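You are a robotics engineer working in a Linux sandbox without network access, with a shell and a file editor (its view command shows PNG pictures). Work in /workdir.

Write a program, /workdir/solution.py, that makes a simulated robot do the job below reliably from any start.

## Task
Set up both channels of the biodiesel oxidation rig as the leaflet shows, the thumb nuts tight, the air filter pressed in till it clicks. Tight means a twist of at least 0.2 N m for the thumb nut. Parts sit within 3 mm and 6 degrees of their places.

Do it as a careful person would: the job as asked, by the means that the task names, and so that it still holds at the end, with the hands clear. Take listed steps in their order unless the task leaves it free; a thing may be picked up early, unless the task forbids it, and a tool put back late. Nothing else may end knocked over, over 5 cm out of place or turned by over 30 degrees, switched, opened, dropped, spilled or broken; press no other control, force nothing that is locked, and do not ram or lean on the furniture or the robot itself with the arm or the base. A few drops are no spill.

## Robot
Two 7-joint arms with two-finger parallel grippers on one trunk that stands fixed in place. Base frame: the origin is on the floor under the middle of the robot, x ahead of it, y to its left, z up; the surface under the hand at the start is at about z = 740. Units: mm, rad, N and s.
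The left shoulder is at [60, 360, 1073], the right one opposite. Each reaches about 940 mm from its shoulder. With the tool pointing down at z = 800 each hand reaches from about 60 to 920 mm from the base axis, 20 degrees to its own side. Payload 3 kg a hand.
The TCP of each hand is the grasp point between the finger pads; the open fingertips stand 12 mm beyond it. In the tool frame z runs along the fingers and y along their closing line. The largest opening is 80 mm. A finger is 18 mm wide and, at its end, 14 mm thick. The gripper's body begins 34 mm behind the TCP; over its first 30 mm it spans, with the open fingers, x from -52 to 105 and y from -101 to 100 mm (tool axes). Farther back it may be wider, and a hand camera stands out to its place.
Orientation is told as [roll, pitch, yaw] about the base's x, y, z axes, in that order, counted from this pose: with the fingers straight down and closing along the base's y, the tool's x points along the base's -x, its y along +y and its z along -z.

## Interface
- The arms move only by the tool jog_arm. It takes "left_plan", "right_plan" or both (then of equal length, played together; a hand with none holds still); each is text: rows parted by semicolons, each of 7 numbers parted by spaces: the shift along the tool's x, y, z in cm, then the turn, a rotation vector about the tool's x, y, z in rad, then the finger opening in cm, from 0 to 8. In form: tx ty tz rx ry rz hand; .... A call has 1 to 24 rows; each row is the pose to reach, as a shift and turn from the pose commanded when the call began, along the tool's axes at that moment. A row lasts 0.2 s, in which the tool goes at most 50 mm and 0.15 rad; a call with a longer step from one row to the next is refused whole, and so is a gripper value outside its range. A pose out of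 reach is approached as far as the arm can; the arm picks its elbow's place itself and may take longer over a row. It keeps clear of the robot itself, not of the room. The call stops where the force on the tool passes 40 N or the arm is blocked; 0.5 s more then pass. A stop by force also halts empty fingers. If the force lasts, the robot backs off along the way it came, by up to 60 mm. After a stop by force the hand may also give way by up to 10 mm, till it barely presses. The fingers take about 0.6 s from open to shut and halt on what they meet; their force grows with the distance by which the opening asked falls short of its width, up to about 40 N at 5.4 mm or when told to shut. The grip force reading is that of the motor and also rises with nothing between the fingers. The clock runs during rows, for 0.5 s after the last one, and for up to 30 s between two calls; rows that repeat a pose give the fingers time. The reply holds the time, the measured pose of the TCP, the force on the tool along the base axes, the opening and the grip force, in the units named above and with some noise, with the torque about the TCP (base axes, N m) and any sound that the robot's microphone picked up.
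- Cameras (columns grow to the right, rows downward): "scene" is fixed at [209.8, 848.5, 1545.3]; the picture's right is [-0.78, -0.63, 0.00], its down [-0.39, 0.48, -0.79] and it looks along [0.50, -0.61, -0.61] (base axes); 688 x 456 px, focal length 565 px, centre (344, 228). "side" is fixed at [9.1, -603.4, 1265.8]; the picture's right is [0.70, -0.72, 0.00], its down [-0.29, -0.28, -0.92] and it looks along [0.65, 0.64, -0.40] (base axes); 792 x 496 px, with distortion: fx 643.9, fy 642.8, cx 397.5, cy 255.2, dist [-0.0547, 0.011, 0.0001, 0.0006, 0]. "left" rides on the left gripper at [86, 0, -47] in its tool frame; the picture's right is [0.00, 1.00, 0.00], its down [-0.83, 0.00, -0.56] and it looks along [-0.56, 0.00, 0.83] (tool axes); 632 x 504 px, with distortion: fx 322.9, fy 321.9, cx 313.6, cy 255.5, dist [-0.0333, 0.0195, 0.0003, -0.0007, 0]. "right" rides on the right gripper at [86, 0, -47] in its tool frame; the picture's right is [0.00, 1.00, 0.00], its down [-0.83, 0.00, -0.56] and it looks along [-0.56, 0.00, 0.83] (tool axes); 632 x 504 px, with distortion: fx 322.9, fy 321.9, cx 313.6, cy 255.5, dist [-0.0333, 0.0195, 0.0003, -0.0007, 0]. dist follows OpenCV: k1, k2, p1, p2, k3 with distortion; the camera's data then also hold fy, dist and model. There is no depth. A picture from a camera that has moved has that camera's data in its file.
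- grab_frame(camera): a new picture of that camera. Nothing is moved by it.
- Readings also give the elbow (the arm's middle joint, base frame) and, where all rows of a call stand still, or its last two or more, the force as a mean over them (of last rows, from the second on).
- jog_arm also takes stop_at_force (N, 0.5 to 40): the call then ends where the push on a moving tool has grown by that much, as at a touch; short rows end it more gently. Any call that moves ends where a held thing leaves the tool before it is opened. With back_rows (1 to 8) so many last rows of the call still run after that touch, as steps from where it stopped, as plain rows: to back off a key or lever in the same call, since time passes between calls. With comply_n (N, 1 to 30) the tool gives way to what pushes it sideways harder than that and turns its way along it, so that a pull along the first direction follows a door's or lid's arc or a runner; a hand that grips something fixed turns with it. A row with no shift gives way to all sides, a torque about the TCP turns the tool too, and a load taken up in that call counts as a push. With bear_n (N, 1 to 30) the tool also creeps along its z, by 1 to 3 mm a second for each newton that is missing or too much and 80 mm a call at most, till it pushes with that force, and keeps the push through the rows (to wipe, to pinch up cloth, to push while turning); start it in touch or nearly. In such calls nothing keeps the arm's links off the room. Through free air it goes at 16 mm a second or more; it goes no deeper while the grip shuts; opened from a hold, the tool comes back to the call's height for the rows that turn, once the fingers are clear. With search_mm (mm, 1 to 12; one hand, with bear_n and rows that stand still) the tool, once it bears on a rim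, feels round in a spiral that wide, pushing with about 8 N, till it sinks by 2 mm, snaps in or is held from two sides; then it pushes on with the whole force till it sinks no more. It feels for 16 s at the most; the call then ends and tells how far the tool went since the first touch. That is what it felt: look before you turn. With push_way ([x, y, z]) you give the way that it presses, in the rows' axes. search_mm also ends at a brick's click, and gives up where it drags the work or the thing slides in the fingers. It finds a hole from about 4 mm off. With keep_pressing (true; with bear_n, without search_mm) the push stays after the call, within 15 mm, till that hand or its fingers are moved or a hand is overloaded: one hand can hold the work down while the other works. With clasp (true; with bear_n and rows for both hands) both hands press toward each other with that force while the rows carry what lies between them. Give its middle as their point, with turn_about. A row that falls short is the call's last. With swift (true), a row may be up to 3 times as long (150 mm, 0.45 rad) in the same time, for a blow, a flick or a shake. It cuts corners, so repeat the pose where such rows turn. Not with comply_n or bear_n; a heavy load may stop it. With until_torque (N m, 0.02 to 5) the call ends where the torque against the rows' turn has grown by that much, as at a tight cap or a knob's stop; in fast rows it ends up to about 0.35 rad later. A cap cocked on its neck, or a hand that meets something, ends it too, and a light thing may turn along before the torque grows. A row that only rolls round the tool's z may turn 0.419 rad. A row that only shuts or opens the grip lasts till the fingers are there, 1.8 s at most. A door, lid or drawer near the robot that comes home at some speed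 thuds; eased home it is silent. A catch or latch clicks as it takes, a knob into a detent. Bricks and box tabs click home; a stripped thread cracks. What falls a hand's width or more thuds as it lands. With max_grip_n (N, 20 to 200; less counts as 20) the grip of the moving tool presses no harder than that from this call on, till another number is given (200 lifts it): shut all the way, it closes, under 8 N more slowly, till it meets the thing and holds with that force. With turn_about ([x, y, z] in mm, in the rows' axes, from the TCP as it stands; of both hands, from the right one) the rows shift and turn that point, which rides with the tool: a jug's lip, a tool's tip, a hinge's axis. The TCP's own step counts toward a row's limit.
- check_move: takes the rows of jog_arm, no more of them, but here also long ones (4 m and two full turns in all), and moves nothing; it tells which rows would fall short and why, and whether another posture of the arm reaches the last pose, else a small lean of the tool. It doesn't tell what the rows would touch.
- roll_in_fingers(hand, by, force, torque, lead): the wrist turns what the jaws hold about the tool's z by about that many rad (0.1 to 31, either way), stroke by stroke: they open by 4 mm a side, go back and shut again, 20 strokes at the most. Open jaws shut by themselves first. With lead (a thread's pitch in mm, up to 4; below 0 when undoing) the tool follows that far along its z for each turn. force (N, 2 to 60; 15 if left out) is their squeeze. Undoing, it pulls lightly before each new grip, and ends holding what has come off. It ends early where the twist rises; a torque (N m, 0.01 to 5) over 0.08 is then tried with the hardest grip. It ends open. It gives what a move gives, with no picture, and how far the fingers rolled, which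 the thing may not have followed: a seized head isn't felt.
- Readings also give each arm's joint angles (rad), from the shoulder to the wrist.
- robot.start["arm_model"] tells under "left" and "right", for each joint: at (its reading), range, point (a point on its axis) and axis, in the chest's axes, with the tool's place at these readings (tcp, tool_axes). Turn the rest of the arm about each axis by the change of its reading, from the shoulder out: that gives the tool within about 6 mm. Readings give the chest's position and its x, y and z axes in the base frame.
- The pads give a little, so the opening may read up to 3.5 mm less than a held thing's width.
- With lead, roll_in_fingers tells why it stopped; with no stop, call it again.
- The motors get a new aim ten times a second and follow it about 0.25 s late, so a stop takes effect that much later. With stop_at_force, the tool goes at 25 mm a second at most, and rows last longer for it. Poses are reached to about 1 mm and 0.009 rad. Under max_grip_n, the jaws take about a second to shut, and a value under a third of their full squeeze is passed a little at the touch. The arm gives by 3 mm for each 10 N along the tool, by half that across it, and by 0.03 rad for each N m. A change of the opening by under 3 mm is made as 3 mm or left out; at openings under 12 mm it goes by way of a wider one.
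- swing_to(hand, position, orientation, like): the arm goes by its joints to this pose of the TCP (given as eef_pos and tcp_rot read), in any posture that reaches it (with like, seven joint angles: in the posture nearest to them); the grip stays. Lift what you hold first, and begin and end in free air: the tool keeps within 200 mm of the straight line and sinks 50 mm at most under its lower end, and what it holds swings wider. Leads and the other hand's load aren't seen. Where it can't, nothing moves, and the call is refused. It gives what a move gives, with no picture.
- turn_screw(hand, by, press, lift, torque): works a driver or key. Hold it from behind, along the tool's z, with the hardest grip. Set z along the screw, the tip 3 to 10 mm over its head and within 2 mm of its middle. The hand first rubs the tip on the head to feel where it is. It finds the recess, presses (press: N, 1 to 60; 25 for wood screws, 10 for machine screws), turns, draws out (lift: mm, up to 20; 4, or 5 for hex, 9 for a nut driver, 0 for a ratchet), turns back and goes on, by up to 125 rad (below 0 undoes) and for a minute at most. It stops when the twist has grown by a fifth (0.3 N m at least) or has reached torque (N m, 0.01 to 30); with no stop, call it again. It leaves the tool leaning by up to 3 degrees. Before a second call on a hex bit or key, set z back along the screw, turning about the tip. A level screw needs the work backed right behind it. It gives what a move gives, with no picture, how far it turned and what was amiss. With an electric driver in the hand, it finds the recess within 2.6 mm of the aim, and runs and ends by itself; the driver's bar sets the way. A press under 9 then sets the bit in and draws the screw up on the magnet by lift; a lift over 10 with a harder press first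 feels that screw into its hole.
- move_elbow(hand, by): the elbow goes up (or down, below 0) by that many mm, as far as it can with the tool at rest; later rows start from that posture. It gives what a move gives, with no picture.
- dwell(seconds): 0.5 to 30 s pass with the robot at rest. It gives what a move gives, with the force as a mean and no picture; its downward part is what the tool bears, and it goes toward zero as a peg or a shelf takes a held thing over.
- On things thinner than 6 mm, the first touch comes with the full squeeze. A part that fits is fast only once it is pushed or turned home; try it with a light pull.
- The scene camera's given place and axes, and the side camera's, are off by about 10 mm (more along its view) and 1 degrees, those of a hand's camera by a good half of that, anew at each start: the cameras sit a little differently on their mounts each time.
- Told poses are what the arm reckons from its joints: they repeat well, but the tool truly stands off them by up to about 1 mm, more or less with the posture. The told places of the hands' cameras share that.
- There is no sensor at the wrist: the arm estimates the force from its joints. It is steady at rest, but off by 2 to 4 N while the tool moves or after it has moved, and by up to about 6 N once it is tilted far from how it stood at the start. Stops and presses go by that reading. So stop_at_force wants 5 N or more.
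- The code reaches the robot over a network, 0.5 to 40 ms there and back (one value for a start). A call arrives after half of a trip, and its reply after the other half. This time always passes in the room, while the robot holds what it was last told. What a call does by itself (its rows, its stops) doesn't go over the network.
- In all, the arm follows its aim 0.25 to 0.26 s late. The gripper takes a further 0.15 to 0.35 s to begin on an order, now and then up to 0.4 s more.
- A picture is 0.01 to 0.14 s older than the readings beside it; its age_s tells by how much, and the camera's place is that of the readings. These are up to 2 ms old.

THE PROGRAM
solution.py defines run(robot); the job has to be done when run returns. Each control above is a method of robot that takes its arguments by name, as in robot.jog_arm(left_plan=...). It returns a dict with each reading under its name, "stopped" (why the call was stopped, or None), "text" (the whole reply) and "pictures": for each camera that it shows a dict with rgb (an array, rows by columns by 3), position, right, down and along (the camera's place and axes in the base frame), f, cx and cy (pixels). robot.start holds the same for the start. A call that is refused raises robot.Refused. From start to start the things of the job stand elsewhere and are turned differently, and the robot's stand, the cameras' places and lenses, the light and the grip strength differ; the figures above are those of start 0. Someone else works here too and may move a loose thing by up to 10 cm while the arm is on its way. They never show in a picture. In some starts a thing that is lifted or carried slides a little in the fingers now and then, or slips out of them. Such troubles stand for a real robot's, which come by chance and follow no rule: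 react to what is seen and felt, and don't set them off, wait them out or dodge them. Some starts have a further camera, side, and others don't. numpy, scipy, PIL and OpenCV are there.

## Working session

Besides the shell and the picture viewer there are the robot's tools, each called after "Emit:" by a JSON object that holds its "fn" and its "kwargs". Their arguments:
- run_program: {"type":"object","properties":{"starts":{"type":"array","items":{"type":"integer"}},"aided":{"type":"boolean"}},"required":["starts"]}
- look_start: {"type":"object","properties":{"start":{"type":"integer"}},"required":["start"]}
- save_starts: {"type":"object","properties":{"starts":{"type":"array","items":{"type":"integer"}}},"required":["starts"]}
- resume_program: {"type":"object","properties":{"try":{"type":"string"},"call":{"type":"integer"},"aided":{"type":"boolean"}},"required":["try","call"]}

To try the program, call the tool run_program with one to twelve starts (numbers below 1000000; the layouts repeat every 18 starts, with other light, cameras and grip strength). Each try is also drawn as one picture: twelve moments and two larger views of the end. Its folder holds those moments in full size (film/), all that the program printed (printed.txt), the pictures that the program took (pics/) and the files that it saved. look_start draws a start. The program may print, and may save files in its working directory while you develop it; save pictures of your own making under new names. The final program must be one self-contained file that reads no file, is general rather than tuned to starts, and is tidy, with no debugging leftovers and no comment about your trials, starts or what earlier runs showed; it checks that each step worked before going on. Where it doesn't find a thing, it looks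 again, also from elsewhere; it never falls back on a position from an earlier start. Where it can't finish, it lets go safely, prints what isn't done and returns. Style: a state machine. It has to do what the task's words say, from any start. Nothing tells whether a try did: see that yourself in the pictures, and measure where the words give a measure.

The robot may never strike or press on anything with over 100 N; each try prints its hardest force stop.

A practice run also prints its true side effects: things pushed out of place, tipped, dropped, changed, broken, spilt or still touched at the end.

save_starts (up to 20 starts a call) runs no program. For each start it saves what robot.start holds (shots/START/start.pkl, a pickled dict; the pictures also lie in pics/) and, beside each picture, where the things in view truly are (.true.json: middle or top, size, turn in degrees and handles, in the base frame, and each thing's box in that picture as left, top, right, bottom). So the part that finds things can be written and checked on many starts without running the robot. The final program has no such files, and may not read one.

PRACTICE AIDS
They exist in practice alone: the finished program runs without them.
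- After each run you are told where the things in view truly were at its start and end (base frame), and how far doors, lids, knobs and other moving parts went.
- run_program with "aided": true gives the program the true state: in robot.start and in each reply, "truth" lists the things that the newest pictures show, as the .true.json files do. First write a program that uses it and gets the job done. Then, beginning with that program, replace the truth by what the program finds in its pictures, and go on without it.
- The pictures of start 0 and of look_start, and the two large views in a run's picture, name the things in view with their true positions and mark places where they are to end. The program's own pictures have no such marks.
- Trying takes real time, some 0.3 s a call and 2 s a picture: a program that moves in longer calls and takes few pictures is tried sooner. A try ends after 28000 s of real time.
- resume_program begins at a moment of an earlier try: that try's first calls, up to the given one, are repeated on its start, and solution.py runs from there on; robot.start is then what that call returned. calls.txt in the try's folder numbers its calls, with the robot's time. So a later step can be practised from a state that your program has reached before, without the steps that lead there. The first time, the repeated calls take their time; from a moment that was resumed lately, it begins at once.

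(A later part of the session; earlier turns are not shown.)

```bash
cd /workdir && cat src/a_vision.py src/b_shapes.py
```

```text
from dataclasses import dataclass
from functools import cached_property

import cv2
import numpy as np
from scipy.optimize import least_squares
from scipy.spatial.transform import Rotation

UP = np.array([0.0, 0.0, 1.0])

# Hue (degrees), its tolerance, and the least and most saturation.
COLOURS = {"red": (0, 12, 0.25, 1.01), "orange": (21, 9, 0.35, 1.01), "yellow": (40, 10, 0.35, 1.01),
           "green": (139, 14, 0.24, 1.01), "glass": (162, 24, 0.045, 0.3), "sky": (202, 10, 0.2, 1.01),
           "blue": (221, 10, 0.33, 1.01)}


# ---------------------------------------------------------------- poses (4 x 4, mm)

def pose(x=0.0, y=0.0, z=0.0, yaw=0.0):
    c, s = np.cos(yaw), np.sin(yaw)
    return np.array([[c, -s, 0, x], [s, c, 0, y], [0, 0, 1, z], [0, 0, 0, 1.0]])


def twist(v):
    """The pose made of a shift and a rotation vector."""
    T = np.eye(4)
    T[:3, 3] = v[:3]
    T[:3, :3] = cv2.Rodrigues(np.array(v[3:], float))[0]
    return T


def untwist(T):
    return np.r_[T[:3, 3], Rotation.from_matrix(T[:3, :3]).as_rotvec()]


def turn(x=0.0, y=0.0, z=0.0):
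    return twist([0, 0, 0, x, y, z])


def inv(T):
    out = np.eye(4)
    out[:3, :3] = T[:3, :3].T
    out[:3, 3] = -T[:3, :3].T @ T[:3, 3]
    return out


def apply(T, points):
    return np.asarray(points, float) @ T[:3, :3].T + T[:3, 3]


def unit(v):
    return v / (np.linalg.norm(v, axis=-1, keepdims=True) + 1e-12)


def yaw_of(T):
    return float(np.arctan2(T[1, 0], T[0, 0]))


def lean_of(T):
    return float(np.arccos(np.clip(T[2, 2], -1, 1)))


def wrap(a):
    return (a + np.pi) % (2 * np.pi) - np.pi


# ---------------------------------------------------------------- shapes

class Shape:
    """A rigid thing as a camera sees it: sampled edges, and the solids that hide edges.

    An edge's sign is +1 where its outer side is the brighter one, -1 where it is the
    darker one and 0 where either may be.
    """

    def __init__(self, clear=False):
        self.clear = clear
        self.edges = []
        self.cylinders = []
        self.boxes = []
        self.colour, self.spots = None, np.zeros((0, 3))

    def paint(self, colour, spots):
        """Name the shape's colour, and points at which it shows from all sides."""
        self.colour, self.spots = colour, np.array(spots, float)

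    def add(self, other, T):
        """Take in another shape, set upright at a multiple of a quarter turn."""
        s = other.samples
        self.edges.append((np.c_[apply(T, s[:, :3]), s[:, 3:6] @ T[:3, :3].T, s[:, 6:9] @ T[:3, :3].T, s[:, 9:]], ""))
        for x, y, z0, z1, r in () if other.clear else other.cylinders:
            self.cylinders.append((*apply(T, (x, y, z0)), z1 + T[2, 3], r))
        for box in other.boxes:
            self.boxes.append(np.sort(apply(T, box.reshape(2, 3)), axis=0).ravel())

    def edge(self, points, along, outward, sign=0, radius=0.0, tag=""):
        n = len(points)
        self.edges.append((np.c_[points, np.broadcast_to(along, (n, 3)), np.broadcast_to(outward, (n, 3)),
                                 np.full(n, radius), np.full(n, sign)], tag))

    def circle(self, x, y, z, r, sign=0, start=0.0, end=2 * np.pi, tag=""):
        n = int(np.clip((end - start) * r / 2.0, 4 + 2 * (end - start), 48))
        a = start + (np.arange(n) + 0.5) / n * (end - start)
        out = np.c_[np.cos(a), np.sin(a), np.zeros(n)]
        self.edge(r * out + (x, y, z), np.cross(UP, out), out, sign, tag=tag)

    def line(self, a, b, outward=(0, 0, 0), sign=0, radius=0.0, tag=""):
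        a, b = np.array(a, float), np.array(b, float)
        n = int(np.clip(np.linalg.norm(b - a) / 2.0, 3, 22))
        self.edge(a + np.outer((np.arange(n) + 0.5) / n, b - a), unit(b - a), outward, sign, radius, tag)

    def rod(self, a, b, r, sign=0, tag=""):
        """The two outlines of a round bar."""
        self.line(a, b, sign=sign, radius=r, tag=tag)
        self.line(a, b, sign=sign, radius=-r, tag=tag)

    def cylinder(self, x, y, z0, z1, r, ends=(True, True), sign=0, tag=""):
        margin = min(1.5, (z1 - z0) / 4)
        self.rod((x, y, z0 + margin), (x, y, z1 - margin), r, sign, tag)
        for z, seen in zip((z0, z1), ends):
            if seen:
                self.circle(x, y, z, r, tag=tag)
        self.cylinders.append((x, y, z0, z1, r))

    def box(self, lo, hi, inset=2.0, foot=True, tag=""):
        lo, hi = np.array(lo, float), np.array(hi, float)
        for axis in range(3):
            u, v = (axis + 1) % 3, (axis + 2) % 3
            for cu in (lo, hi):
                for cv in (lo, hi):
                    a, b = np.zeros(3), np.zeros(3)
                    a[u] = b[u] = cu[u]
                    a[v] = b[v] = cv[v]
                    a[axis], b[axis] = lo[axis] + inset, hi[axis] - inset
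                    if foot or max(a[2], b[2]) > lo[2]:
                        self.line(a, b, tag=tag)
        self.boxes.append(np.r_[lo, hi])

    def done(self):
        self.samples = np.vstack([e for e, _ in self.edges]) if self.edges else np.zeros((0, 11))
        self.group = np.repeat(np.arange(len(self.edges)), [len(e) for e, _ in self.edges])
        self.tags = np.array([tag for _, tag in self.edges], str)[self.group]
        self.cylinders = np.array(self.cylinders, float).reshape(-1, 5)
        self.boxes = np.array(self.boxes, float).reshape(-1, 6)
        x, y, z0, z1, r = self.cylinders.T
        corners = np.vstack([self.samples[:, :3], self.boxes.reshape(-1, 3), np.c_[x - r, y - r, z0], np.c_[x + r, y + r, z1]])
        self.lo, self.hi = corners.min(0), corners.max(0)
        self.middle, self.radius = (self.lo + self.hi) / 2, np.linalg.norm(self.hi - self.lo) / 2
        return self

    @cached_property
    def skin(self):
        """Points a few mm apart on the solids' surfaces."""
        def marks(a, b, step=5.0):
            return np.linspace(a, b, int(np.ceil((b - a) / step)) + 1)

        points = []
        for box in self.boxes:
            p = np.stack(np.meshgrid(*map(marks, box[:3], box[3:])), -1).reshape(-1, 3)
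            points.append(p[((p == box[:3]) | (p == box[3:])).any(1)])
        for x, y, z0, z1, r in self.cylinders:
            for radius, z in [(r, z) for z in marks(z0, z1, 8)] + [(q, z1) for q in marks(0, r, 7)[:-1]]:
                a = marks(0, 2 * np.pi, 3.5 / max(radius, 2))[1:]
                points.append(np.c_[x + radius * np.cos(a), y + radius * np.sin(a), np.full(len(a), z)])
        return np.vstack(points)

    def outline(self, eye):
        """Edge points, their directions and their outer sides, seen from eye."""
        s = self.samples
        side = unit(np.cross(s[:, 3:6], s[:, :3] - eye))
        radius = s[:, 9:10]
        outward = np.where(radius != 0, side * np.sign(radius), s[:, 6:9])
        return s[:, :3] + side * radius, s[:, 3:6], outward

    def hides(self, points, eye, grow):
        """Which points this shape, grown by so much, hides from eye."""
        d = eye - points
        d = np.where(np.abs(d) < 1e-9, 1e-9, d)

        def crossed(lo, hi):
            t0, t1 = (lo - grow - points) / d, (hi + grow - points) / d
            near, far = np.minimum(t0, t1).max(-1), np.maximum(t0, t1).min(-1)
            return (near < far) & (far > 0) & (near < 1)

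        hidden = crossed(self.lo, self.hi)
        if not hidden.any():
            return hidden
        points, d = points[hidden], d[hidden]
        x, y, z0, z1, r = self.cylinders.T[:, :, None]
        px, py = points[:, 0] - x, points[:, 1] - y
        a = d[:, 0] ** 2 + d[:, 1] ** 2
        b = px * d[:, 0] + py * d[:, 1]
        disc = b * b - a * (px * px + py * py - (r + grow) ** 2)
        root = np.sqrt(np.maximum(disc, 0))
        t0, t1 = (z0 - grow - points[:, 2]) / d[:, 2], (z1 + grow - points[:, 2]) / d[:, 2]
        near = np.maximum((-b - root) / a, np.minimum(t0, t1))
        far = np.minimum((-b + root) / a, np.maximum(t0, t1))
        hidden[hidden] = (((disc > 0) & (near < far) & (far > 0) & (near < 1)).any(0)
                          | crossed(self.boxes[:, None, :3], self.boxes[:, None, 3:]).any(0))
        return hidden


class Body:
    """A shape at a pose."""

    def __init__(self, shape, T):
        self.shape, self.T = shape, T

    @property
    def middle(self):
        return self.T[:3, :3] @ self.shape.middle + self.T[:3, 3]


def finger_shape(gap):
    """The gripper in its tool frame, as far as it hides things."""
    s = Shape()
    for side in (-1, 1):
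        for x, y0, y1, z0, z1 in ((10, -1, 16, -9, 13), (11, 4, 22, -20, -5), (12, 2, 28, -40, -16)):
            ys = sorted((side * (gap / 2 + y0), side * (gap / 2 + y1)))
            s.boxes.append((-x, ys[0], z0, x, ys[1], z1))
    s.boxes.append((-20, -101, -100, 20, 101, -34))
    return s.done()


# ---------------------------------------------------------------- pictures

class View:
    """A picture, with the pose that its camera had and the hand as it stood in the camera's frame."""

    def __init__(self, picture, T, hand):
        self.T, self.hand = T, hand
        self.rgb = np.asarray(picture["rgb"])
        self.image = cv2.GaussianBlur(self.rgb.astype(np.float32), (0, 0), 0.6)
        self.f = np.array([picture["f"], picture.get("fy", picture["f"])], float)
        self.c = np.array([picture["cx"], picture["cy"]], float)
        self.dist = np.array(picture.get("dist", np.zeros(5)), float)
        self.size = np.array(self.rgb.shape[1::-1])
        self.fields, self.masks = {}, {}

    @property
    def eye(self):
        return self.T[:3, 3]

    def lens(self, q):
        """Pixels of points that are given in the camera's frame."""
        z = np.maximum(q[..., 2], 1.0)
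        x, y = np.clip(q[..., 0] / z, -2, 2), np.clip(q[..., 1] / z, -2, 2)
        k1, k2, p1, p2, k3 = self.dist
        r = x * x + y * y
        s = 1 + r * (k1 + r * (k2 + r * k3))
        return np.stack([x * s + 2 * p1 * x * y + p2 * (r + 2 * x * x),
                         y * s + p1 * (r + 2 * y * y) + 2 * p2 * x * y], -1) * self.f + self.c

    def project(self, points):
        return self.lens(apply(inv(self.T), points))

    def rays(self, pixels):
        K = np.array([[self.f[0], 0, self.c[0]], [0, self.f[1], self.c[1]], [0, 0, 1]])
        xy = cv2.undistortPoints(np.array(pixels, float).reshape(-1, 1, 2), K, self.dist).reshape(-1, 2)
        return unit(np.c_[xy, np.ones(len(xy))] @ self.T[:3, :3].T)

    def on_level(self, pixels, z):
        d = self.rays(pixels)
        return self.eye + d * ((z - self.eye[2]) / np.minimum(d[:, 2], -1e-3))[:, None]

    def inside(self, pixels, margin=4):
        return ((pixels > margin) & (pixels < self.size - 1 - margin)).all(-1)

    def sample(self, pixels, image=None):
        image = self.image if image is None else image
        pixels = np.asarray(pixels, np.float32)
        flat = pixels.reshape(-1, 2)
        rows = -(-len(flat) // 512)
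        flat = np.resize(flat, (rows, 512, 2))
        out = cv2.remap(image, flat, None, cv2.INTER_LINEAR, borderMode=cv2.BORDER_REPLICATE)
        count = int(np.prod(pixels.shape[:-1]))
        return out.reshape((-1,) + image.shape[2:])[:count].reshape(pixels.shape[:-1] + image.shape[2:])

    def sees(self, points, scene, own=None):
        """Which points lie in the picture with nothing of the scene in front of them."""
        seen = self.inside(self.project(points)) & ((points - self.eye) @ self.T[:3, 2] > 15)
        if not seen.any():
            return seen
        hand = Body(self.hand.shape, self.T @ self.hand.T)
        screens = [(hand, 0.7)] + [(b, -0.35) for b in scene if b is not own] + ([(own, -0.25)] if own else [])
        middles = np.array([body.middle for body, _ in screens]) - self.eye
        along = np.maximum(unit(points[seen] - self.eye) @ middles.T, 0).max(0)
        misses = np.sqrt(np.maximum((middles ** 2).sum(1) - along ** 2, 0))
        for (body, grow), miss in zip(screens, misses):
            if miss < body.shape.radius and not body.shape.clear and seen.any():
                back = inv(body.T)
                seen[seen] = ~body.shape.hides(apply(back, points[seen]), apply(back, self.eye), grow)
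        return seen

    def edges_of(self, body, scene):
        """The body's visible edge samples: numbers, points (its own frame), pixels, normals."""
        points, along, outward = body.shape.outline(apply(inv(body.T), self.eye))
        index = np.flatnonzero(self.sees(apply(body.T, points), scene, body))
        points, along, outward = points[index], along[index], outward[index]
        M = inv(self.T) @ body.T
        pixels = self.lens(apply(M, points))
        step = self.lens(apply(M, points + 0.2 * along)) - pixels
        normals = unit(step)[:, ::-1] * (1, -1)
        side = ((self.lens(apply(M, points + 0.2 * outward)) - pixels) * normals).sum(1)
        normals[side < 0] *= -1
        scale = 0.2 * self.f[0] / np.maximum(apply(M, points)[:, 2], 1)
        keep = np.linalg.norm(step, axis=1) > 0.25 * scale
        return index[keep], points[keep], pixels[keep], normals[keep]

    def field(self, scale):
        """Edges of about that many pixels' width, as strength times (cos, sin) of twice their direction."""
        if scale not in self.fields:
            image = cv2.GaussianBlur(self.image, (0, 0), 0.75 * scale)
            gx, gy = (cv2.Sobel(image, cv2.CV_32F, *d) * scale / 5 for d in ((1, 0), (0, 1)))
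            light = 3 * (image.mean(2) + 20)
            doubled = np.dstack([(gx * gx - gy * gy).sum(2), 2 * (gx * gy).sum(2)]) / light[..., None]
            strength = np.linalg.norm(doubled, axis=2, keepdims=True)
            self.fields[scale] = doubled / (strength + 0.12)
        return self.fields[scale]

    def mask(self, colour):
        """Where the picture has this colour, once the grey of the room is made neutral."""
        if not self.masks:
            image = cv2.GaussianBlur(self.image, (0, 0), 0.9)
            pixels, cast = image[::4, ::4].reshape(-1, 3), np.ones(3)
            for tolerance in (0.3, 0.1, 0.06):
                q = pixels / cast
                grey = pixels[(np.ptp(q, axis=1) < tolerance * q.max(1)) & (q.max(1) > 50) & (q.max(1) < 235)]
                if len(grey):
                    cast = np.median(grey / grey.mean(1, keepdims=True), axis=0)
            hue, sat, value = cv2.split(cv2.cvtColor((image / cast).astype(np.float32), cv2.COLOR_RGB2HSV))
            for name, (middle, width, least, most) in COLOURS.items():
                near = np.abs((hue - middle + 180) % 360 - 180) < width
                self.masks[name] = near & (sat > least) & (sat < most) & (value > 25)
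            around = cv2.resize(cv2.medianBlur(value[::4, ::4].clip(0, 255).astype(np.uint8), 51), tuple(self.size))
            self.masks["black"] = (value < 0.78 * around) & (sat * value < 22)
        return self.masks[colour].astype(np.float32)

    def contrast(self, pixels, normals, signs, offsets):
        """Strength of an edge across each normal, at each of the offsets along it."""
        along = normals[:, None, ::-1] * (1, -1)
        line = pixels[:, None] + normals[:, None] * offsets[None, :, None]
        across = 0.75 * normals[:, None]
        outer = sum(self.sample(line + across + k * along) for k in (-1.2, 0, 1.2)) / 3
        inner = sum(self.sample(line - across + k * along) for k in (-1.2, 0, 1.2)) / 3
        step = outer - inner
        strength = np.linalg.norm(step, axis=2) / np.sqrt(3 * ((outer + inner).mean(2) / 2 + 20))
        return np.where(step.sum(2) * signs[:, None] < 0, 0.15 * strength, strength)

    def nearest_edges(self, pixels, normals, signs, reach):
        """For each sample the offset of the likeliest edge within reach, and a weight for it."""
        offsets = np.arange(-reach - 0.5, reach + 0.75, 0.5)
        g = self.contrast(pixels, normals, signs, offsets)
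        peak = (g[:, 1:-1] >= g[:, :-2]) & (g[:, 1:-1] > g[:, 2:])
        score = np.where(peak, np.sqrt(np.minimum(g[:, 1:-1], 3.0)), 0) * np.exp(-0.5 * (offsets[1:-1] / (0.8 * reach)) ** 2)
        k = score.argmax(1) + 1
        rows = np.arange(len(k))
        a, b, c = g[rows, k - 1], g[rows, k], g[rows, k + 1]
        found = offsets[k] + 0.25 * (a - c) / np.minimum(a - 2 * b + c, -1e-6)
        weight = np.clip((b - 0.22) / 0.6, 0, 1) * (score.max(1) > 0)
        return np.where(weight > 0, found, 0), weight


# ---------------------------------------------------------------- fitting shapes to pictures

class Unknown:
    """A pose that a fit may change, with the spread (mm, rad) of its first guess on each axis.

    It moves bodies and views. The axes are those of the body's or the camera's own frame,
    or of the frame given in it; a spread of zero holds an axis fixed.
    """

    def __init__(self, movers, spread, frame=None):
        self.movers = list(movers)
        self.spread = np.array(spread, float)
        self.frame = np.eye(4) if frame is None else frame
        self.value = np.zeros(6)

    def change(self, step):
        self.value += step
        D = self.frame @ twist(step) @ inv(self.frame)
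        for mover in self.movers:
            mover.T = mover.T @ D


def fit(views, bodies, unknowns, scene, reaches=(6, 4, 2.5, 2, 1.5, 1.5)):
    """Change the unknowns till the bodies' edges lie on the pictures' edges.

    Returns for each body the share of its visible edge samples that met an edge, and their number.
    """
    n = 6 * len(unknowns)
    spread = np.concatenate([u.spread for u in unknowns]) if unknowns else np.zeros(0)
    free = spread > 0
    nudges = [twist(d) for d in np.diag([0.01] * 3 + [1e-4] * 3)]
    for reach in reaches:
        rows, gaps, weights = [], [], []
        met, seen = np.zeros(len(bodies)), np.zeros(len(bodies))
        for view in views:
            for b, body in enumerate(bodies):
                index, points, pixels, normals = view.edges_of(body, scene)
                if not len(index):
                    continue
                gap, weight = view.nearest_edges(pixels, normals, body.shape.samples[index, 10], reach)
                met[b] += ((np.abs(gap) < 1.1) * np.minimum(3 * weight, 1)).sum()
                seen[b] += len(index)
                M = inv(view.T) @ body.T
                J = np.zeros((len(index), n))
                for k, u in enumerate(unknowns):
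                    moves_view = any(m is view for m in u.movers)
                    if moves_view or any(m is body for m in u.movers):
                        for axis in np.flatnonzero(u.spread):
                            D = u.frame @ nudges[axis] @ inv(u.frame)
                            moved = view.lens(apply(inv(D) @ M if moves_view else M @ D, points))
                            J[:, 6 * k + axis] = ((moved - pixels) * normals).sum(1) / (0.01 if axis < 3 else 1e-4)
                rows.append(J[:, free])
                gaps.append(gap)
                weights.append(weight)
        if not rows or not free.any():
            break
        J, gap, weight = np.vstack(rows), np.concatenate(gaps), np.concatenate(weights)
        value = np.concatenate([u.value for u in unknowns])[free]
        prior = 6.0 / spread[free] ** 2
        step = np.zeros(free.sum())
        for scale in (reach, 0.5 * reach, 0.35 * reach, 0.35 * reach):
            w = weight / (1 + ((gap - J @ step) / scale) ** 2) ** 1.5
            step = np.linalg.solve((J * w[:, None]).T @ J + np.diag(prior), J.T @ (w * gap) - prior * value)
        full = np.zeros(n)
        full[free] = step
        for k, u in enumerate(unknowns):
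            u.change(full[6 * k:6 * k + 6])
    return met / np.maximum(seen, 1), seen


# ---------------------------------------------------------------- the rig and its parts
# Sizes in mm. The rig's origin is on the bench between the wells, x to the back, y to channel A.
# A part's origin is on its main axis at its lowest point.

DECK = 55.0
WELL_Y, POST_Y, RING_Y, PORT_X, PORT_Y = 42.0, 77.0, 117.0, 50.0, 35.0
AIR_X, PROBE_X = 50.0, -38.0


def rig_shape():
    s = Shape()
    s.boxes.append((-60, -153, 0, 70, 153, DECK))
    s.line((-60, -72, DECK), (-60, 72, DECK), tag="front")
    s.line((70, -72, DECK), (70, 72, DECK), (1, 0, 0), 1, tag="back")
    s.circle(AIR_X, 0, DECK, 3.0, 1, tag="air")
    s.circle(PROBE_X, 0, DECK, 2.3, 1, tag="probe")
    for side in (1, -1):
        s.line((-56, side * 76, DECK - 0.6), (66, side * 76, DECK - 0.6), (0, side, 0), 1, tag="seam")
        s.circle(0, side * WELL_Y, DECK, 20.4, 1, tag="well")
        s.circle(0, side * RING_Y, DECK + 7, 25.6, -1, tag="ring")
        s.circle(0, side * RING_Y, DECK + 8, 30, 1, tag="ring")
        s.circle(0, side * RING_Y, DECK, 30, 1, tag="ring")
        s.circle(0, side * RING_Y, DECK, 25.6, -1, tag="ring")
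        for a in np.linspace(0, 2 * np.pi, 40, endpoint=False):
            s.cylinders.append((27.8 * np.cos(a), side * RING_Y + 27.8 * np.sin(a), DECK, DECK + 7.5, 2.4))
        s.cylinder(0, side * POST_Y, DECK, 125, 6.5, (False, True), tag="post")
        s.cylinder(0, side * POST_Y, 125, 151.2, 4, (False, False), tag="stud")
        s.circle(0, side * POST_Y, 152.3, 3.1, tag="stud top")
        s.cylinder(PORT_X, side * PORT_Y, DECK, 123.4, 4.9, (False, False), tag="pipe")
        s.cylinder(PORT_X, side * PORT_Y, 123.4, 141.4, 7.4, tag="port")
        s.circle(PORT_X, side * PORT_Y, 140.8, 3.2, 1, tag="port hole")
    s.paint("black", [(x, y, DECK) for x in (-10, 10) for y in (-WELL_Y, WELL_Y)])
    return s.done()


def sleeve_shape():
    s = Shape()
    s.cylinder(0, 0, 1, 46, 20, (True, False), tag="body")
    s.cylinder(0, 0, 46, 58, 23, tag="flange")
    s.circle(0, 0, 58, 17.5, tag="bore")
    return s.done()


def glass_shape(r, height, band):
    s = Shape(clear=True)
    s.cylinder(0, 0, 0, height, r, tag="wall")
    s.circle(0, 0, band, r, tag="band")
    s.circle(0, 0, band + 3, r, tag="band")
    s.paint("glass", [(0, 0, z) for z in np.linspace(0.4, 0.9, 8) * height])
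    return s.done()


def plate(s, r, ear, ear_r, z0, z1):
    """A drop-shaped plate whose ear lies on the x axis."""
    a = np.arccos((r - ear_r) / ear)
    for z in (z0, z1):
        s.circle(0, 0, z, r, start=a, end=2 * np.pi - a, tag="round")
        s.circle(ear, 0, z, ear_r, start=-a, end=a, tag="ear")
        for side in (1, -1):
            n = np.array([np.cos(a), side * np.sin(a), 0])
            s.line(n * r + (0, 0, z), n * ear_r + (ear, 0, z), n, tag="flank")
    for t in np.linspace(0, 1, 9):
        s.cylinders.append((t * ear, 0, z0, z1, r + t * (ear_r - r)))


def cover_shape():
    s = Shape()
    plate(s, 26.85, 40, 8.85, 7, 15)
    s.circle(40, 0, 15, 4.4, tag="ear hole")
    s.circle(-9, 0, 15, 6.3, 1, tag="hole")
    s.cylinder(12, 0, 15, 23, 6.4, tag="boss")
    s.circle(12, 0, 22.6, 3.25, 1, tag="boss hole")
    s.cylinder(0, 0, 0, 7, 21, (True, False), tag="spigot")
    s.paint("blue", [(x, y, 15) for x, y in ((-21, 0), (-8, 17), (-8, -17), (10, 16), (10, -16), (28, 6), (28, -6))])
    return s.done()


def head_shape():
    s = Shape()
    plate(s, 18.85, 35, 8.85, 7, 15)
    s.circle(35, 0, 15, 4.4, tag="ear hole")
    s.circle(7, 0, 15, 3.35, 1, tag="hole")
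    s.circle(-7, 0, 15, 3.35, 1, tag="hole")
    s.cylinder(0, 0, 0, 7, 12, (True, False), tag="spigot")
    s.paint("red", [(x, y, 15) for x, y in ((-14, 0), (0, 12), (0, -12), (14, 8), (14, -8), (24, 0))])
    return s.done()


def nut_shape():
    s = Shape()
    s.cylinder(0, 0, 4, 14, 13, tag="knurl")
    s.cylinder(0, 0, 0, 4, 8, (True, False), tag="collar")
    s.circle(0, 0, 14, 4, 1, tag="hole")
    s.paint("black", [(x, y, 11) for x, y in ((7, 0), (-7, 0), (0, 7), (0, -7))])
    return s.done()


def lance_shape():
    """The long leg on the z axis, the short one 50 mm along x."""
    s = Shape()
    s.cylinder(0, 0, 0, 105, 2.9, (True, False), tag="long leg")
    s.cylinder(50, 0, 93, 105, 2.9, (True, False), tag="short leg")
    for x in (0, 50):
        s.cylinder(x, 0, 105, 111.5, 4.85, tag="collar")
        s.cylinder(x, 0, 111.5, 130, 2.9, (False, False), tag="neck")
    s.box((14, -5.8, 132.6), (36, 5.8, 146.8), tag="block")
    s.boxes += [(-2, -2.9, 130, 13, 2.9, 142), (37, -2.9, 130, 52, 2.9, 142)]
    s.paint("green", [(x, 0, 140) for x in (19, 25, 31)] + [(0, 0, 108), (50, 0, 108)])
    return s.done()


def bridge_shape():
    s = Shape()
    for x in (-28, 28):
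        s.cylinder(x, 0, 0, 14, 3, (True, False), tag="leg")
        s.cylinder(x, 0, 14, 20, 4.85, tag="collar")
        s.cylinder(x, 0, 20, 39, 2.8, (False, False), tag="neck")
    s.box((-11.7, -5.8, 41.5), (11.7, 5.8, 55.6), tag="block")
    s.boxes += [(-30, -2.8, 39, -13, 2.8, 51), (13, -2.8, 39, 30, 2.8, 51)]
    s.paint("yellow", [(x, 0, 48.5) for x in (-7, 0, 7)] + [(-28, 0, 17), (28, 0, 17)])
    return s.done()


def electrode_shape():
    s = Shape()
    s.cylinder(0, 0, 0, 58, 5.9, (True, False), tag="shaft")
    s.cylinder(0, 0, 58, 82.5, 8.9, tag="cap")
    s.circle(0, 0, 84, 7.5, tag="top")
    s.paint("black", [(0, 0, z) for z in (42, 50, 58, 66)])
    return s.done()


def probe_shape():
    s = Shape()
    s.cylinder(0, 0, 0, 30, 2, (True, False), tag="shaft")
    s.cylinder(0, 0, 30, 58.5, 7, tag="cap")
    s.circle(0, 0, 60, 5.5, tag="top")
    s.paint("orange", [(0, 0, z) for z in (36, 45, 54)])
    return s.done()


def filter_shape():
    s = Shape()
    s.cylinder(0, 0, 0, 12, 3, (True, False), tag="shaft")
    s.cylinder(0, 0, 12, 56, 11, tag="cap")
    s.circle(0, 0, 26, 11, tag="band")
    s.circle(0, 0, 44, 11, tag="band")
    s.circle(0, 0, 58, 9, tag="top")
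    s.paint("sky", [(0, 0, z) for z in (16, 22, 28, 34)])
    return s.done()


def rack_shape(depth, width):
    s = Shape()
    s.box((-depth / 2, -width / 2, 0), (depth / 2, width / 2, 42), foot=False, tag="rack")
    return s.done()


SHAPES = {"rig": rig_shape(), "sleeve": sleeve_shape(), "tube": glass_shape(15.9, 120, 102),
          "cup": glass_shape(24.9, 70, 53.7), "cover": cover_shape(), "head": head_shape(), "nut": nut_shape(),
          "lance": lance_shape(), "bridge": bridge_shape(), "electrode": electrode_shape(),
          "probe": probe_shape(), "filter": filter_shape(),
          "glass rack": rack_shape(76, 204), "electrode rack": rack_shape(80, 210)}

# What each rack holds, and where in its own frame.
SLOTS = {"glass rack": [("lance", pose(-21.5, -83.5, 5)), ("lance", pose(-21.5, -41.5, 5)),
                        ("tube", pose(-1, 5.5, 6)), ("tube", pose(-1, 65.5, 6))],
         "electrode rack": [("bridge", pose(30, 55, 28, np.pi / 2)), ("bridge", pose(30, -45, 28, np.pi / 2)),
                            ("electrode", pose(-20, 85, 6)), ("electrode", pose(-20, 35, 6)),
                            ("probe", pose(-20, -20, 12)), ("filter", pose(-20, -75, 30))]}


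def full_rack(name):
    """A rack with all that it holds, in the colour of its first two parts."""
    s = Shape()
    s.add(SHAPES[name], np.eye(4))
    for kind, slot in SLOTS[name]:
        s.add(SHAPES[kind], slot)
    first = [(SHAPES[kind], slot) for kind, slot in SLOTS[name][:2]]
    s.paint(first[0][0].colour, np.vstack([apply(slot, shape.spots) for shape, slot in first]))
    return s.done()
```

```bash
cd /workdir && cat src/c_finding.py src/d_arm.py src/e_planning.py
```

```text
# ---------------------------------------------------------------- searching pictures for a shape

def grid(half, step, heights=(0.0,)):
    line = np.arange(-np.ceil(half / step), np.ceil(half / step) + 1) * step
    return np.stack(np.meshgrid(line, line, heights), -1).reshape(-1, 3)


def shifted_pixels(view, points, shifts):
    """Where the points show for each of the small shifts."""
    pixels = view.project(points)
    slopes = np.stack([view.project(points + d) - view.project(points - d) for d in 5 * np.eye(3)]) / 10
    return (pixels.ravel() + shifts @ slopes.reshape(3, -1)).reshape(len(shifts), -1, 2)


def colour_match(views, body, scene, shifts=np.zeros((1, 3))):
    """For each shift of the body, the share of its spots that have its colour."""
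    if body.shape.colour is None:
        return np.ones(len(shifts))
    total, count = np.zeros(len(shifts)), 0
    for view in views:
        spots = apply(body.T, body.shape.spots)
        spots = spots[view.sees(spots, [b for b in scene if b is not body])]
        if len(spots):
            total += view.sample(shifted_pixels(view, spots, shifts), view.mask(body.shape.colour)).sum(1)
            count += len(spots)
    return total / max(count, 1)


def edge_match(views, body, scene, shifts, step):
    """For each shift of the body, how well its edges lie along the pictures' edges."""
    total, count = np.zeros(len(shifts)), 0
    for view in views:
        _, points, _, normals = view.edges_of(body, scene)
        if len(points) < 10:
            continue
        some = np.linspace(0, len(points) - 1, min(len(points), 90)).astype(int)
        points, (nx, ny) = apply(body.T, points[some]), normals[some].T
        scale = 0.5 * step * view.f[0] / np.linalg.norm(points.mean(0) - view.eye)
        field = view.field(float(np.clip(2 ** np.round(np.log2(scale)), 1, 4)))
        found = view.sample(shifted_pixels(view, points, shifts), field)
        total += found.reshape(len(shifts), -1) @ np.c_[nx * nx - ny * ny, 2 * nx * ny].ravel()
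        count += len(points)
    return total / max(count, 50)


def has_colour(views, shape, place, turns, shifts):
    """Whether the shape's colour shows anywhere round this place."""
    if shape.colour is None:
        return True
    spots = apply(turns[0], shape.spots.mean(0)) + place + shifts
    for view in views:
        pixels = view.project(spots)
        pixels = pixels[view.inside(pixels)]
        if len(pixels) and view.sample(pixels, view.mask(shape.colour)).sum() > 1.5:
            return True
    return False


def guesses(views, shape, scene, places, turns, shifts, step):
    """The two best shifts of each turn at each place, as (score, pose), the best first."""
    found = []
    for place in places:
        for T in turns if has_colour(views, shape, place, turns, shifts) else ():
            body = Body(shape, pose(*place) @ T)
            colour = colour_match(views, body, scene, shifts)
            some = shifts[colour > 0.3]
            if len(some):
                score = edge_match(views, body, scene, some, step) * np.minimum(0.4 + colour[colour > 0.3], 1)
                for _ in range(2):
                    best = some[score.argmax()]
                    found.append((score.max(), pose(*best) @ body.T))
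                    score[np.linalg.norm(some - best, axis=1) < 20] = 0
    return sorted(found, key=lambda guess: -guess[0])


def seek(views, shape, scene, places, turns, half, step, spread, count=1, heights=(0.0,), allowed=None):
    """Up to count bodies of this shape, each within half of one of the places, with their fits' shares."""
    tried, found = [], []
    for score, T in guesses(views, shape, scene, places, turns, grid(half, step, heights), step):
        if len(tried) >= 2 * count + 1 or score < 0.08:
            break
        body = Body(shape, T)
        if any(np.linalg.norm((T - other)[:3, 3]) < 8 and np.linalg.norm((T - other)[:3, :3]) < 0.6 for other in tried) \
                or (allowed and not allowed(body)):
            continue
        tried.append(T)
        (share,), (seen,) = fit(views, [body], [Unknown([body], spread)], scene, (2 * step, 1.5 * step, 3, 2, 1.5))
        if seen > 25 and colour_match(views, body, scene)[0] > 0.3:
            found.append((share, body))
    best = []
    for share, body in sorted(found, key=lambda pair: -pair[0]):
        if all(np.linalg.norm((body.T - other.T)[:2, 3]) > 24 for _, other in best):
            best.append((share, body))
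    return best[:count]


# ---------------------------------------------------------------- the arms

DOWN = np.diag([-1.0, 1.0, -1.0, 1.0])
MOUNT = np.array([[0, -0.82684, -0.56244, 85.7], [1, 0, 0, 0.2], [0, -0.56244, 0.82684, -47.3], [0, 0, 0, 1]])
WIDE_OPEN = 80.0
ARM_LENGTH = 719.0
ARM_PLAY = (0.5, 0.5, 0.5, 0.0015, 0.0015, 0.0015)
BENCH = 740.0


def tool_pose(position, yaw=0.0, pitch=0.0):
    return pose(*position, yaw) @ turn(y=pitch) @ DOWN


def heading(tool):
    return float(np.arctan2(-tool[0, 1], tool[1, 1]))


def raised(T, by):
    return pose(z=by) @ T


def camera_pose(picture):
    T = np.eye(4)
    T[:3, :3] = Rotation.from_matrix(np.array([picture[k] for k in ("right", "down", "along")], float).T).as_matrix()
    T[:3, 3] = picture["position"]
    return T


class Arm:
    """One arm with its camera.

    The robot's own poses are called told. All others are in the room's frame, which the
    pictures define: frame takes told poses there, and local does so near the newest picture.
    """

    def __init__(self, robot, name):
        start = robot.start
        self.robot, self.name = robot, name
        self.side = 1 if name == "left" else -1
        self.shoulder = np.add(start["arm_model"][name]["point"][0], start["chest position"])
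        self.mount, self.frame, self.local = MOUNT.copy(), np.eye(4), np.eye(4)
        self.aim = camera_pose(start["pictures"][name]) @ inv(MOUNT)
        self.bias = np.array(start[name + "_eef_pos"]) - self.aim[:3, 3]
        self.doubt = 0.1
        self.opening = WIDE_OPEN
        self.read(start)

    def read(self, reply):
        self.reply = reply
        self.told = pose(*(np.array(reply[self.name + "_eef_pos"]) - self.bias))
        self.told[:3, :3] = Rotation.from_euler("xyz", reply[self.name + "_tcp_rot"]).as_matrix() @ DOWN[:3, :3]
        self.gap = reply[self.name + "_finger_gap"]
        self.force = np.array(reply[self.name + "_force"])

    @property
    def tool(self):
        return self.local @ self.told

    @property
    def goal(self):
        return self.local @ self.aim

    def view_of(self, picture):
        told = camera_pose(picture) @ inv(MOUNT)
        view = View(picture, self.frame @ told @ self.mount, Body(finger_shape(self.gap), inv(self.mount)))
        view.told = told
        return view

    def look(self):
        view = self.view_of(self.robot.grab_frame(camera=self.name)["pictures"][self.name])
        self.told = view.told
        return view

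    def trust(self, view):
        """Steer by the place that a fit has given to this view."""
        self.local = view.T @ inv(view.told @ self.mount)

    def azimuth(self, point):
        return float(np.arctan2(point[1] - self.shoulder[1], point[0] - self.shoulder[0]))

    def winding(self, tool):
        """The tool's heading, counted on the wrist's own turn."""
        middle = self.azimuth(tool[:3, 3]) - 0.765 * self.side
        return middle + wrap(heading(tool) - middle)

    def spare_reach(self, tool):
        """How many mm the arm has to spare at this pose; below 0 it falls short."""
        middle = self.azimuth(tool[:3, 3]) - 0.765 * self.side
        if abs(self.winding(tool) - middle) > 2.78:
            return -100.0
        to_wrist = tool[:3, 3] - 207 * tool[:3, 2] - self.shoulder
        along = to_wrist @ tool[:3, 2]
        return ARM_LENGTH - np.hypot(np.sqrt(to_wrist @ to_wrist - along ** 2) - 88, along)

    def way(self, A, B, step=45.0):
        """Poses from A to B, which turn the way round that the wrist can go."""
        yaws = self.winding(A), self.winding(B)
        a, b = (np.r_[T[:3, 3], yaw, untwist(pose(yaw=-yaw) @ T @ DOWN)[3:]] for T, yaw in zip((A, B), yaws))
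        n = int(np.ceil(max(np.linalg.norm((b - a)[:3]) / step, np.linalg.norm((b - a)[3:]) / 0.135, 1)))
        return [pose(*v[:4]) @ turn(*v[4:]) @ DOWN for v in np.linspace(a, b, n + 1)[1:]]

    def play(self, poses, **options):
        """Run through the poses. Returns why the robot stopped short, or None."""
        rows = [inv(self.local) @ T for T in poses]
        while rows:
            steps = [untwist(inv(self.aim) @ T) for T in rows[:24]]
            count = next((k for k, s in enumerate(steps) if k and np.linalg.norm(s[3:]) > 2.9), len(steps))
            plan = "; ".join(" ".join("%.5f" % v for v in (*s[:3] / 10, *s[3:], self.opening / 10)) for s in steps[:count])
            self.read(self.robot.jog_arm(**{self.name + "_plan": plan}, **options))
            if self.reply["stopped"] or "bear_n" in options:
                self.resync()
                return self.reply["stopped"]
            self.aim, rows = rows[count - 1], rows[count:]
        return None

    def resync(self):
        """After a call that chose its own end, the commanded pose is about the measured one."""
        self.aim, self.doubt = self.told.copy(), 1.0

    def settle(self):
        """At rest in free air the measured pose tells what is commanded."""
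        error = untwist(inv(self.aim) @ self.told)
        surprising = np.linalg.norm(error[:3]) > 2.5 or np.linalg.norm(error[3:]) > 0.02
        gain = 1.0 if surprising else self.doubt / (self.doubt + 0.3)
        self.aim = self.aim @ twist(gain * error)
        self.doubt = 1.0 if surprising else (1 - gain) * self.doubt + 0.02

    def move(self, *targets, step=45.0, **options):
        """Go through free air to each target in turn."""
        poses = [self.goal]
        for target in targets:
            poses += self.way(poses[-1], target, step) + [target]
        stopped = self.play(poses[1:], **options)
        if not stopped:
            self.settle()
        return stopped

    def grip(self, opening):
        self.opening = float(np.clip(opening, 0, WIDE_OPEN))
        self.play([self.goal] * 3)

    def calibrate(self, sightings):
        """Find the camera's true mount from views, each with the rig as that view alone places it.

        Returns the rig's told pose.
        """
        def misfit(v):
            rig, mount = pose(*v[6:]), MOUNT @ twist(v[:6])
            errors = [untwist(inv(view.told @ mount @ inv(view.T) @ seen.T) @ rig) / ([1] * 3 + [0.004] * 3)
                      for view, seen in sightings]
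            return np.r_[np.ravel(errors), v[:3] / 10, v[3:6] / 0.01, v[8] - BENCH]

        first = sightings[0][1].T
        v = least_squares(misfit, np.r_[np.zeros(6), first[:3, 3], yaw_of(first)], loss="soft_l1", x_scale="jac").x
        self.mount, rig = MOUNT @ twist(v[:6]), Body(SHAPES["rig"], pose(*v[6:]))
        views = [view for view, _ in sightings]
        for view in views:
            view.T, view.hand.T = view.told @ self.mount, inv(self.mount)
        mount = Unknown(views, [5] * 3 + [0.01] * 3)
        unknowns = [mount, Unknown([rig], (3, 3, 0.7, 0, 0, 0.02))] + [Unknown([view], ARM_PLAY) for view in views]
        fit(views, [rig], unknowns, [rig], (4, 2.5, 2, 1.5))
        self.mount = self.mount @ twist(mount.value)
        return rig.T


# ---------------------------------------------------------------- holds and ways

@dataclass(frozen=True)
class Kind:
    """How a part is handled."""
    title: str
    grip: tuple          # the TCP's place on it
    width: float         # its width there
    entries: tuple       # heights over its seat at which it enters something, the first one first
    facings: tuple = ()  # the tool's possible headings on it, the better one first; none if it is round
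    slack: float = 0.0   # how much higher it may be gripped


TAKE, LET_GO = 10.0, 5.0    # how much wider than a part the fingers stand
ENDWISE = (np.pi, 0.0)
ACROSS = tuple(end + a for end in ENDWISE for a in (0, -0.12, 0.12, -0.24, 0.24))
KINDS = {"filter": Kind("air filter", (0, 0, 56), 22, (12,), slack=7),
         "probe": Kind("temperature probe", (0, 0, 56), 14, (30,)),
         "sleeve": Kind("heat sleeve", (0, 0, 60), 46, (46,), slack=2),
         "tube": Kind("reaction tube", (0, 0, 112), 32, (54,)),
         "cup": Kind("measuring cup", (0, 0, 64), 50, (8,)),
         "cover": Kind("cup cover", (0, 0, 16.5), 54, (27, 7), ACROSS),
         "head": Kind("tube head", (0, 0, 17), 38, (19, 7), ACROSS),
         "nut": Kind("thumb nut", (0, 0, 16), 26, (11,)),
         "lance": Kind("air lance", (25, 0, 142.5), 12, (105, 12), ENDWISE[::-1]),
         "electrode": Kind("electrode", (0, 0, 78), 18, (58,), slack=4),
         "bridge": Kind("vapour bridge", (0, 0, 51.5), 12, (14,), ENDWISE)}


def hand_boxes(opening):
    """The room that the hand takes, as boxes in the tool's frame."""
    boxes = [(-19, -101, -200, 19, 101, -34), (-52, -18, -200, -19, 18, -44), (72, -15, -200, 106, 15, -46),
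             (19, -6, -200, 72, 6, -60), (-55, -55, -200, 55, 55, -95)]
    for thickness, tip in ((15, 12), (17.5, 5), (20, -1), (23, -8), (27, -15)):
        boxes += [(-10, opening / 2, -34, 10, opening / 2 + thickness, tip),
                  (-10, -opening / 2 - thickness, -34, 10, -opening / 2, tip)]
    return np.array(boxes, float)


def clearance(points, T, boxes, most=20.0):
    """The distance from the points to the boxes at pose T, up to most."""
    q = apply(inv(T), points)
    q = q[((q > boxes[:, :3].min(0) - most) & (q < boxes[:, 3:].max(0) + most)).all(1)]
    for box in boxes:
        gaps = np.maximum(np.maximum(box[:3] - q, q - box[3:]), 0)
        most = np.sqrt((gaps ** 2).sum(1).min(initial=most ** 2))
    return most


def obstacles(bodies):
    return np.vstack([apply(body.T, body.shape.skin) for body in bodies])


def holds(arm, kind, T, rise, pitch, opening, points):
    """The tool's poses on a part at T, each with its merit; below 0 it can't be used."""
    grip = np.add(kind.grip, (0, 0, rise))
    middle = apply(T, grip)
    near = points[(np.linalg.norm(points[:, :2] - middle[:2], axis=1) < 135) & (points[:, 2] > middle[2] - 30)]
    if pitch:
        near = np.vstack([near, near - 20 * UP])
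    boxes, lift = hand_boxes(opening), max(BENCH + 195 - T[2, 3], 0)
    found = []
    for yaw in kind.facings or np.linspace(-np.pi, np.pi, 144, endpoint=False):
        tool = T @ tool_pose(grip, yaw, pitch)
        spare = min(arm.spare_reach(tool), arm.spare_reach(raised(tool, lift)))
        room = clearance(near, tool, boxes, 8.0) if spare > 5 else 0
        merit = room + 0.1 * min(spare, 20) - 0.3 * abs(arm.winding(tool) - arm.azimuth(middle))
        found.append((merit if room > 1.5 else -1, tool))
    return found


def plan_hold(arm, kind, start, seat, points):
    """The tool's poses for taking a part at start and for putting it at seat, or None."""
    best, most, best_pitch = None, -9.0, 0.0
    for pitch in (0, -0.12, 0.12, -0.22, 0.22, -0.32, 0.32, -0.42, 0.42):
        for rise in np.unique((0, kind.slack / 2, kind.slack)):
            cost = 5 * abs(pitch) + 0.2 * rise
            if 10 - cost < most + 0.5 or (pitch and best and abs(pitch) > best_pitch + 0.15) or (pitch and most > 4 and not best_pitch):
                continue
            puts = holds(arm, kind, seat, rise, pitch, kind.width + LET_GO, points)
            if max(merit for merit, _ in puts) <= max(most + cost, 0):
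                continue
            takes = holds(arm, kind, start, rise, pitch, kind.width + TAKE, points)
            if not kind.facings:
                takes, puts = ([max(options, key=lambda option: option[0])] for options in (takes, puts))
            for rank, ((a, take), (b, put)) in enumerate(zip(takes, puts)):
                merit = min(a, b) - cost - 0.3 * rank
                if min(a, b) > 0 and (best is None or merit > most):
                    best, most, best_pitch = (take, put), merit, abs(pitch)
    return best


def plan_shift(arm, part, spot, points):
    """For a flat part: the tool's poses for moving it to spot by any grip, and its width there; or None."""
    best, most = None, 3.0
    outline = part.shape.samples[:, :3]
    for yaw in np.arange(-np.pi, np.pi, 0.1):
        if 0.5 < abs(wrap(2 * yaw + np.pi)) / 2 < 0.8:
            continue
        along = (part.shape.hi[0] - part.kind.width / 2) / 2 + 4 if abs(np.sin(yaw)) > 0.8 else 0
        hold = tool_pose((along, 0, part.kind.grip[2]), yaw)
        x, y, _ = apply(inv(hold), outline).T
        y = y[np.abs(x) < 11]
        hold, width = hold @ pose(y=(y.max() + y.min()) / 2), np.ptp(y)
        take, put = part.T @ hold, spot @ hold
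        if width < WIDE_OPEN - 3 and min(arm.spare_reach(take), arm.spare_reach(put)) > 10:
            boxes = hand_boxes(min(width + TAKE, WIDE_OPEN))
            merit = min(clearance(points, T, boxes, 10.0) for T in (take, put)) - 4 * abs(np.sin(2 * yaw))
            if merit > most:
                best, most = (take, put, width), merit
    return best


def plan_way(arm, target, points, load=None):
    """Corners of the lowest clear way to the target; load is a body given in the tool's frame."""
    start, boxes = arm.goal, hand_boxes(arm.opening)
    for height in np.arange(min(start[2, 3], target[2, 3]), 1150, 8):
        a, b = (raised(T, max(height - T[2, 3], 0)) for T in (start, target))
        high = points[points[:, 2] > height - (170 if load else 50)]
        if all(clearance(high, T, boxes) > 12 and
               (load is None or clearance(high, T @ load.T, np.r_[load.shape.lo, load.shape.hi][None]) > 12)
               for T in [a] + arm.way(a, b, 15)):
            break
    corners = [a] * bool(height > start[2, 3]) + [b] * bool(height > target[2, 3])
    return corners + [target]
```

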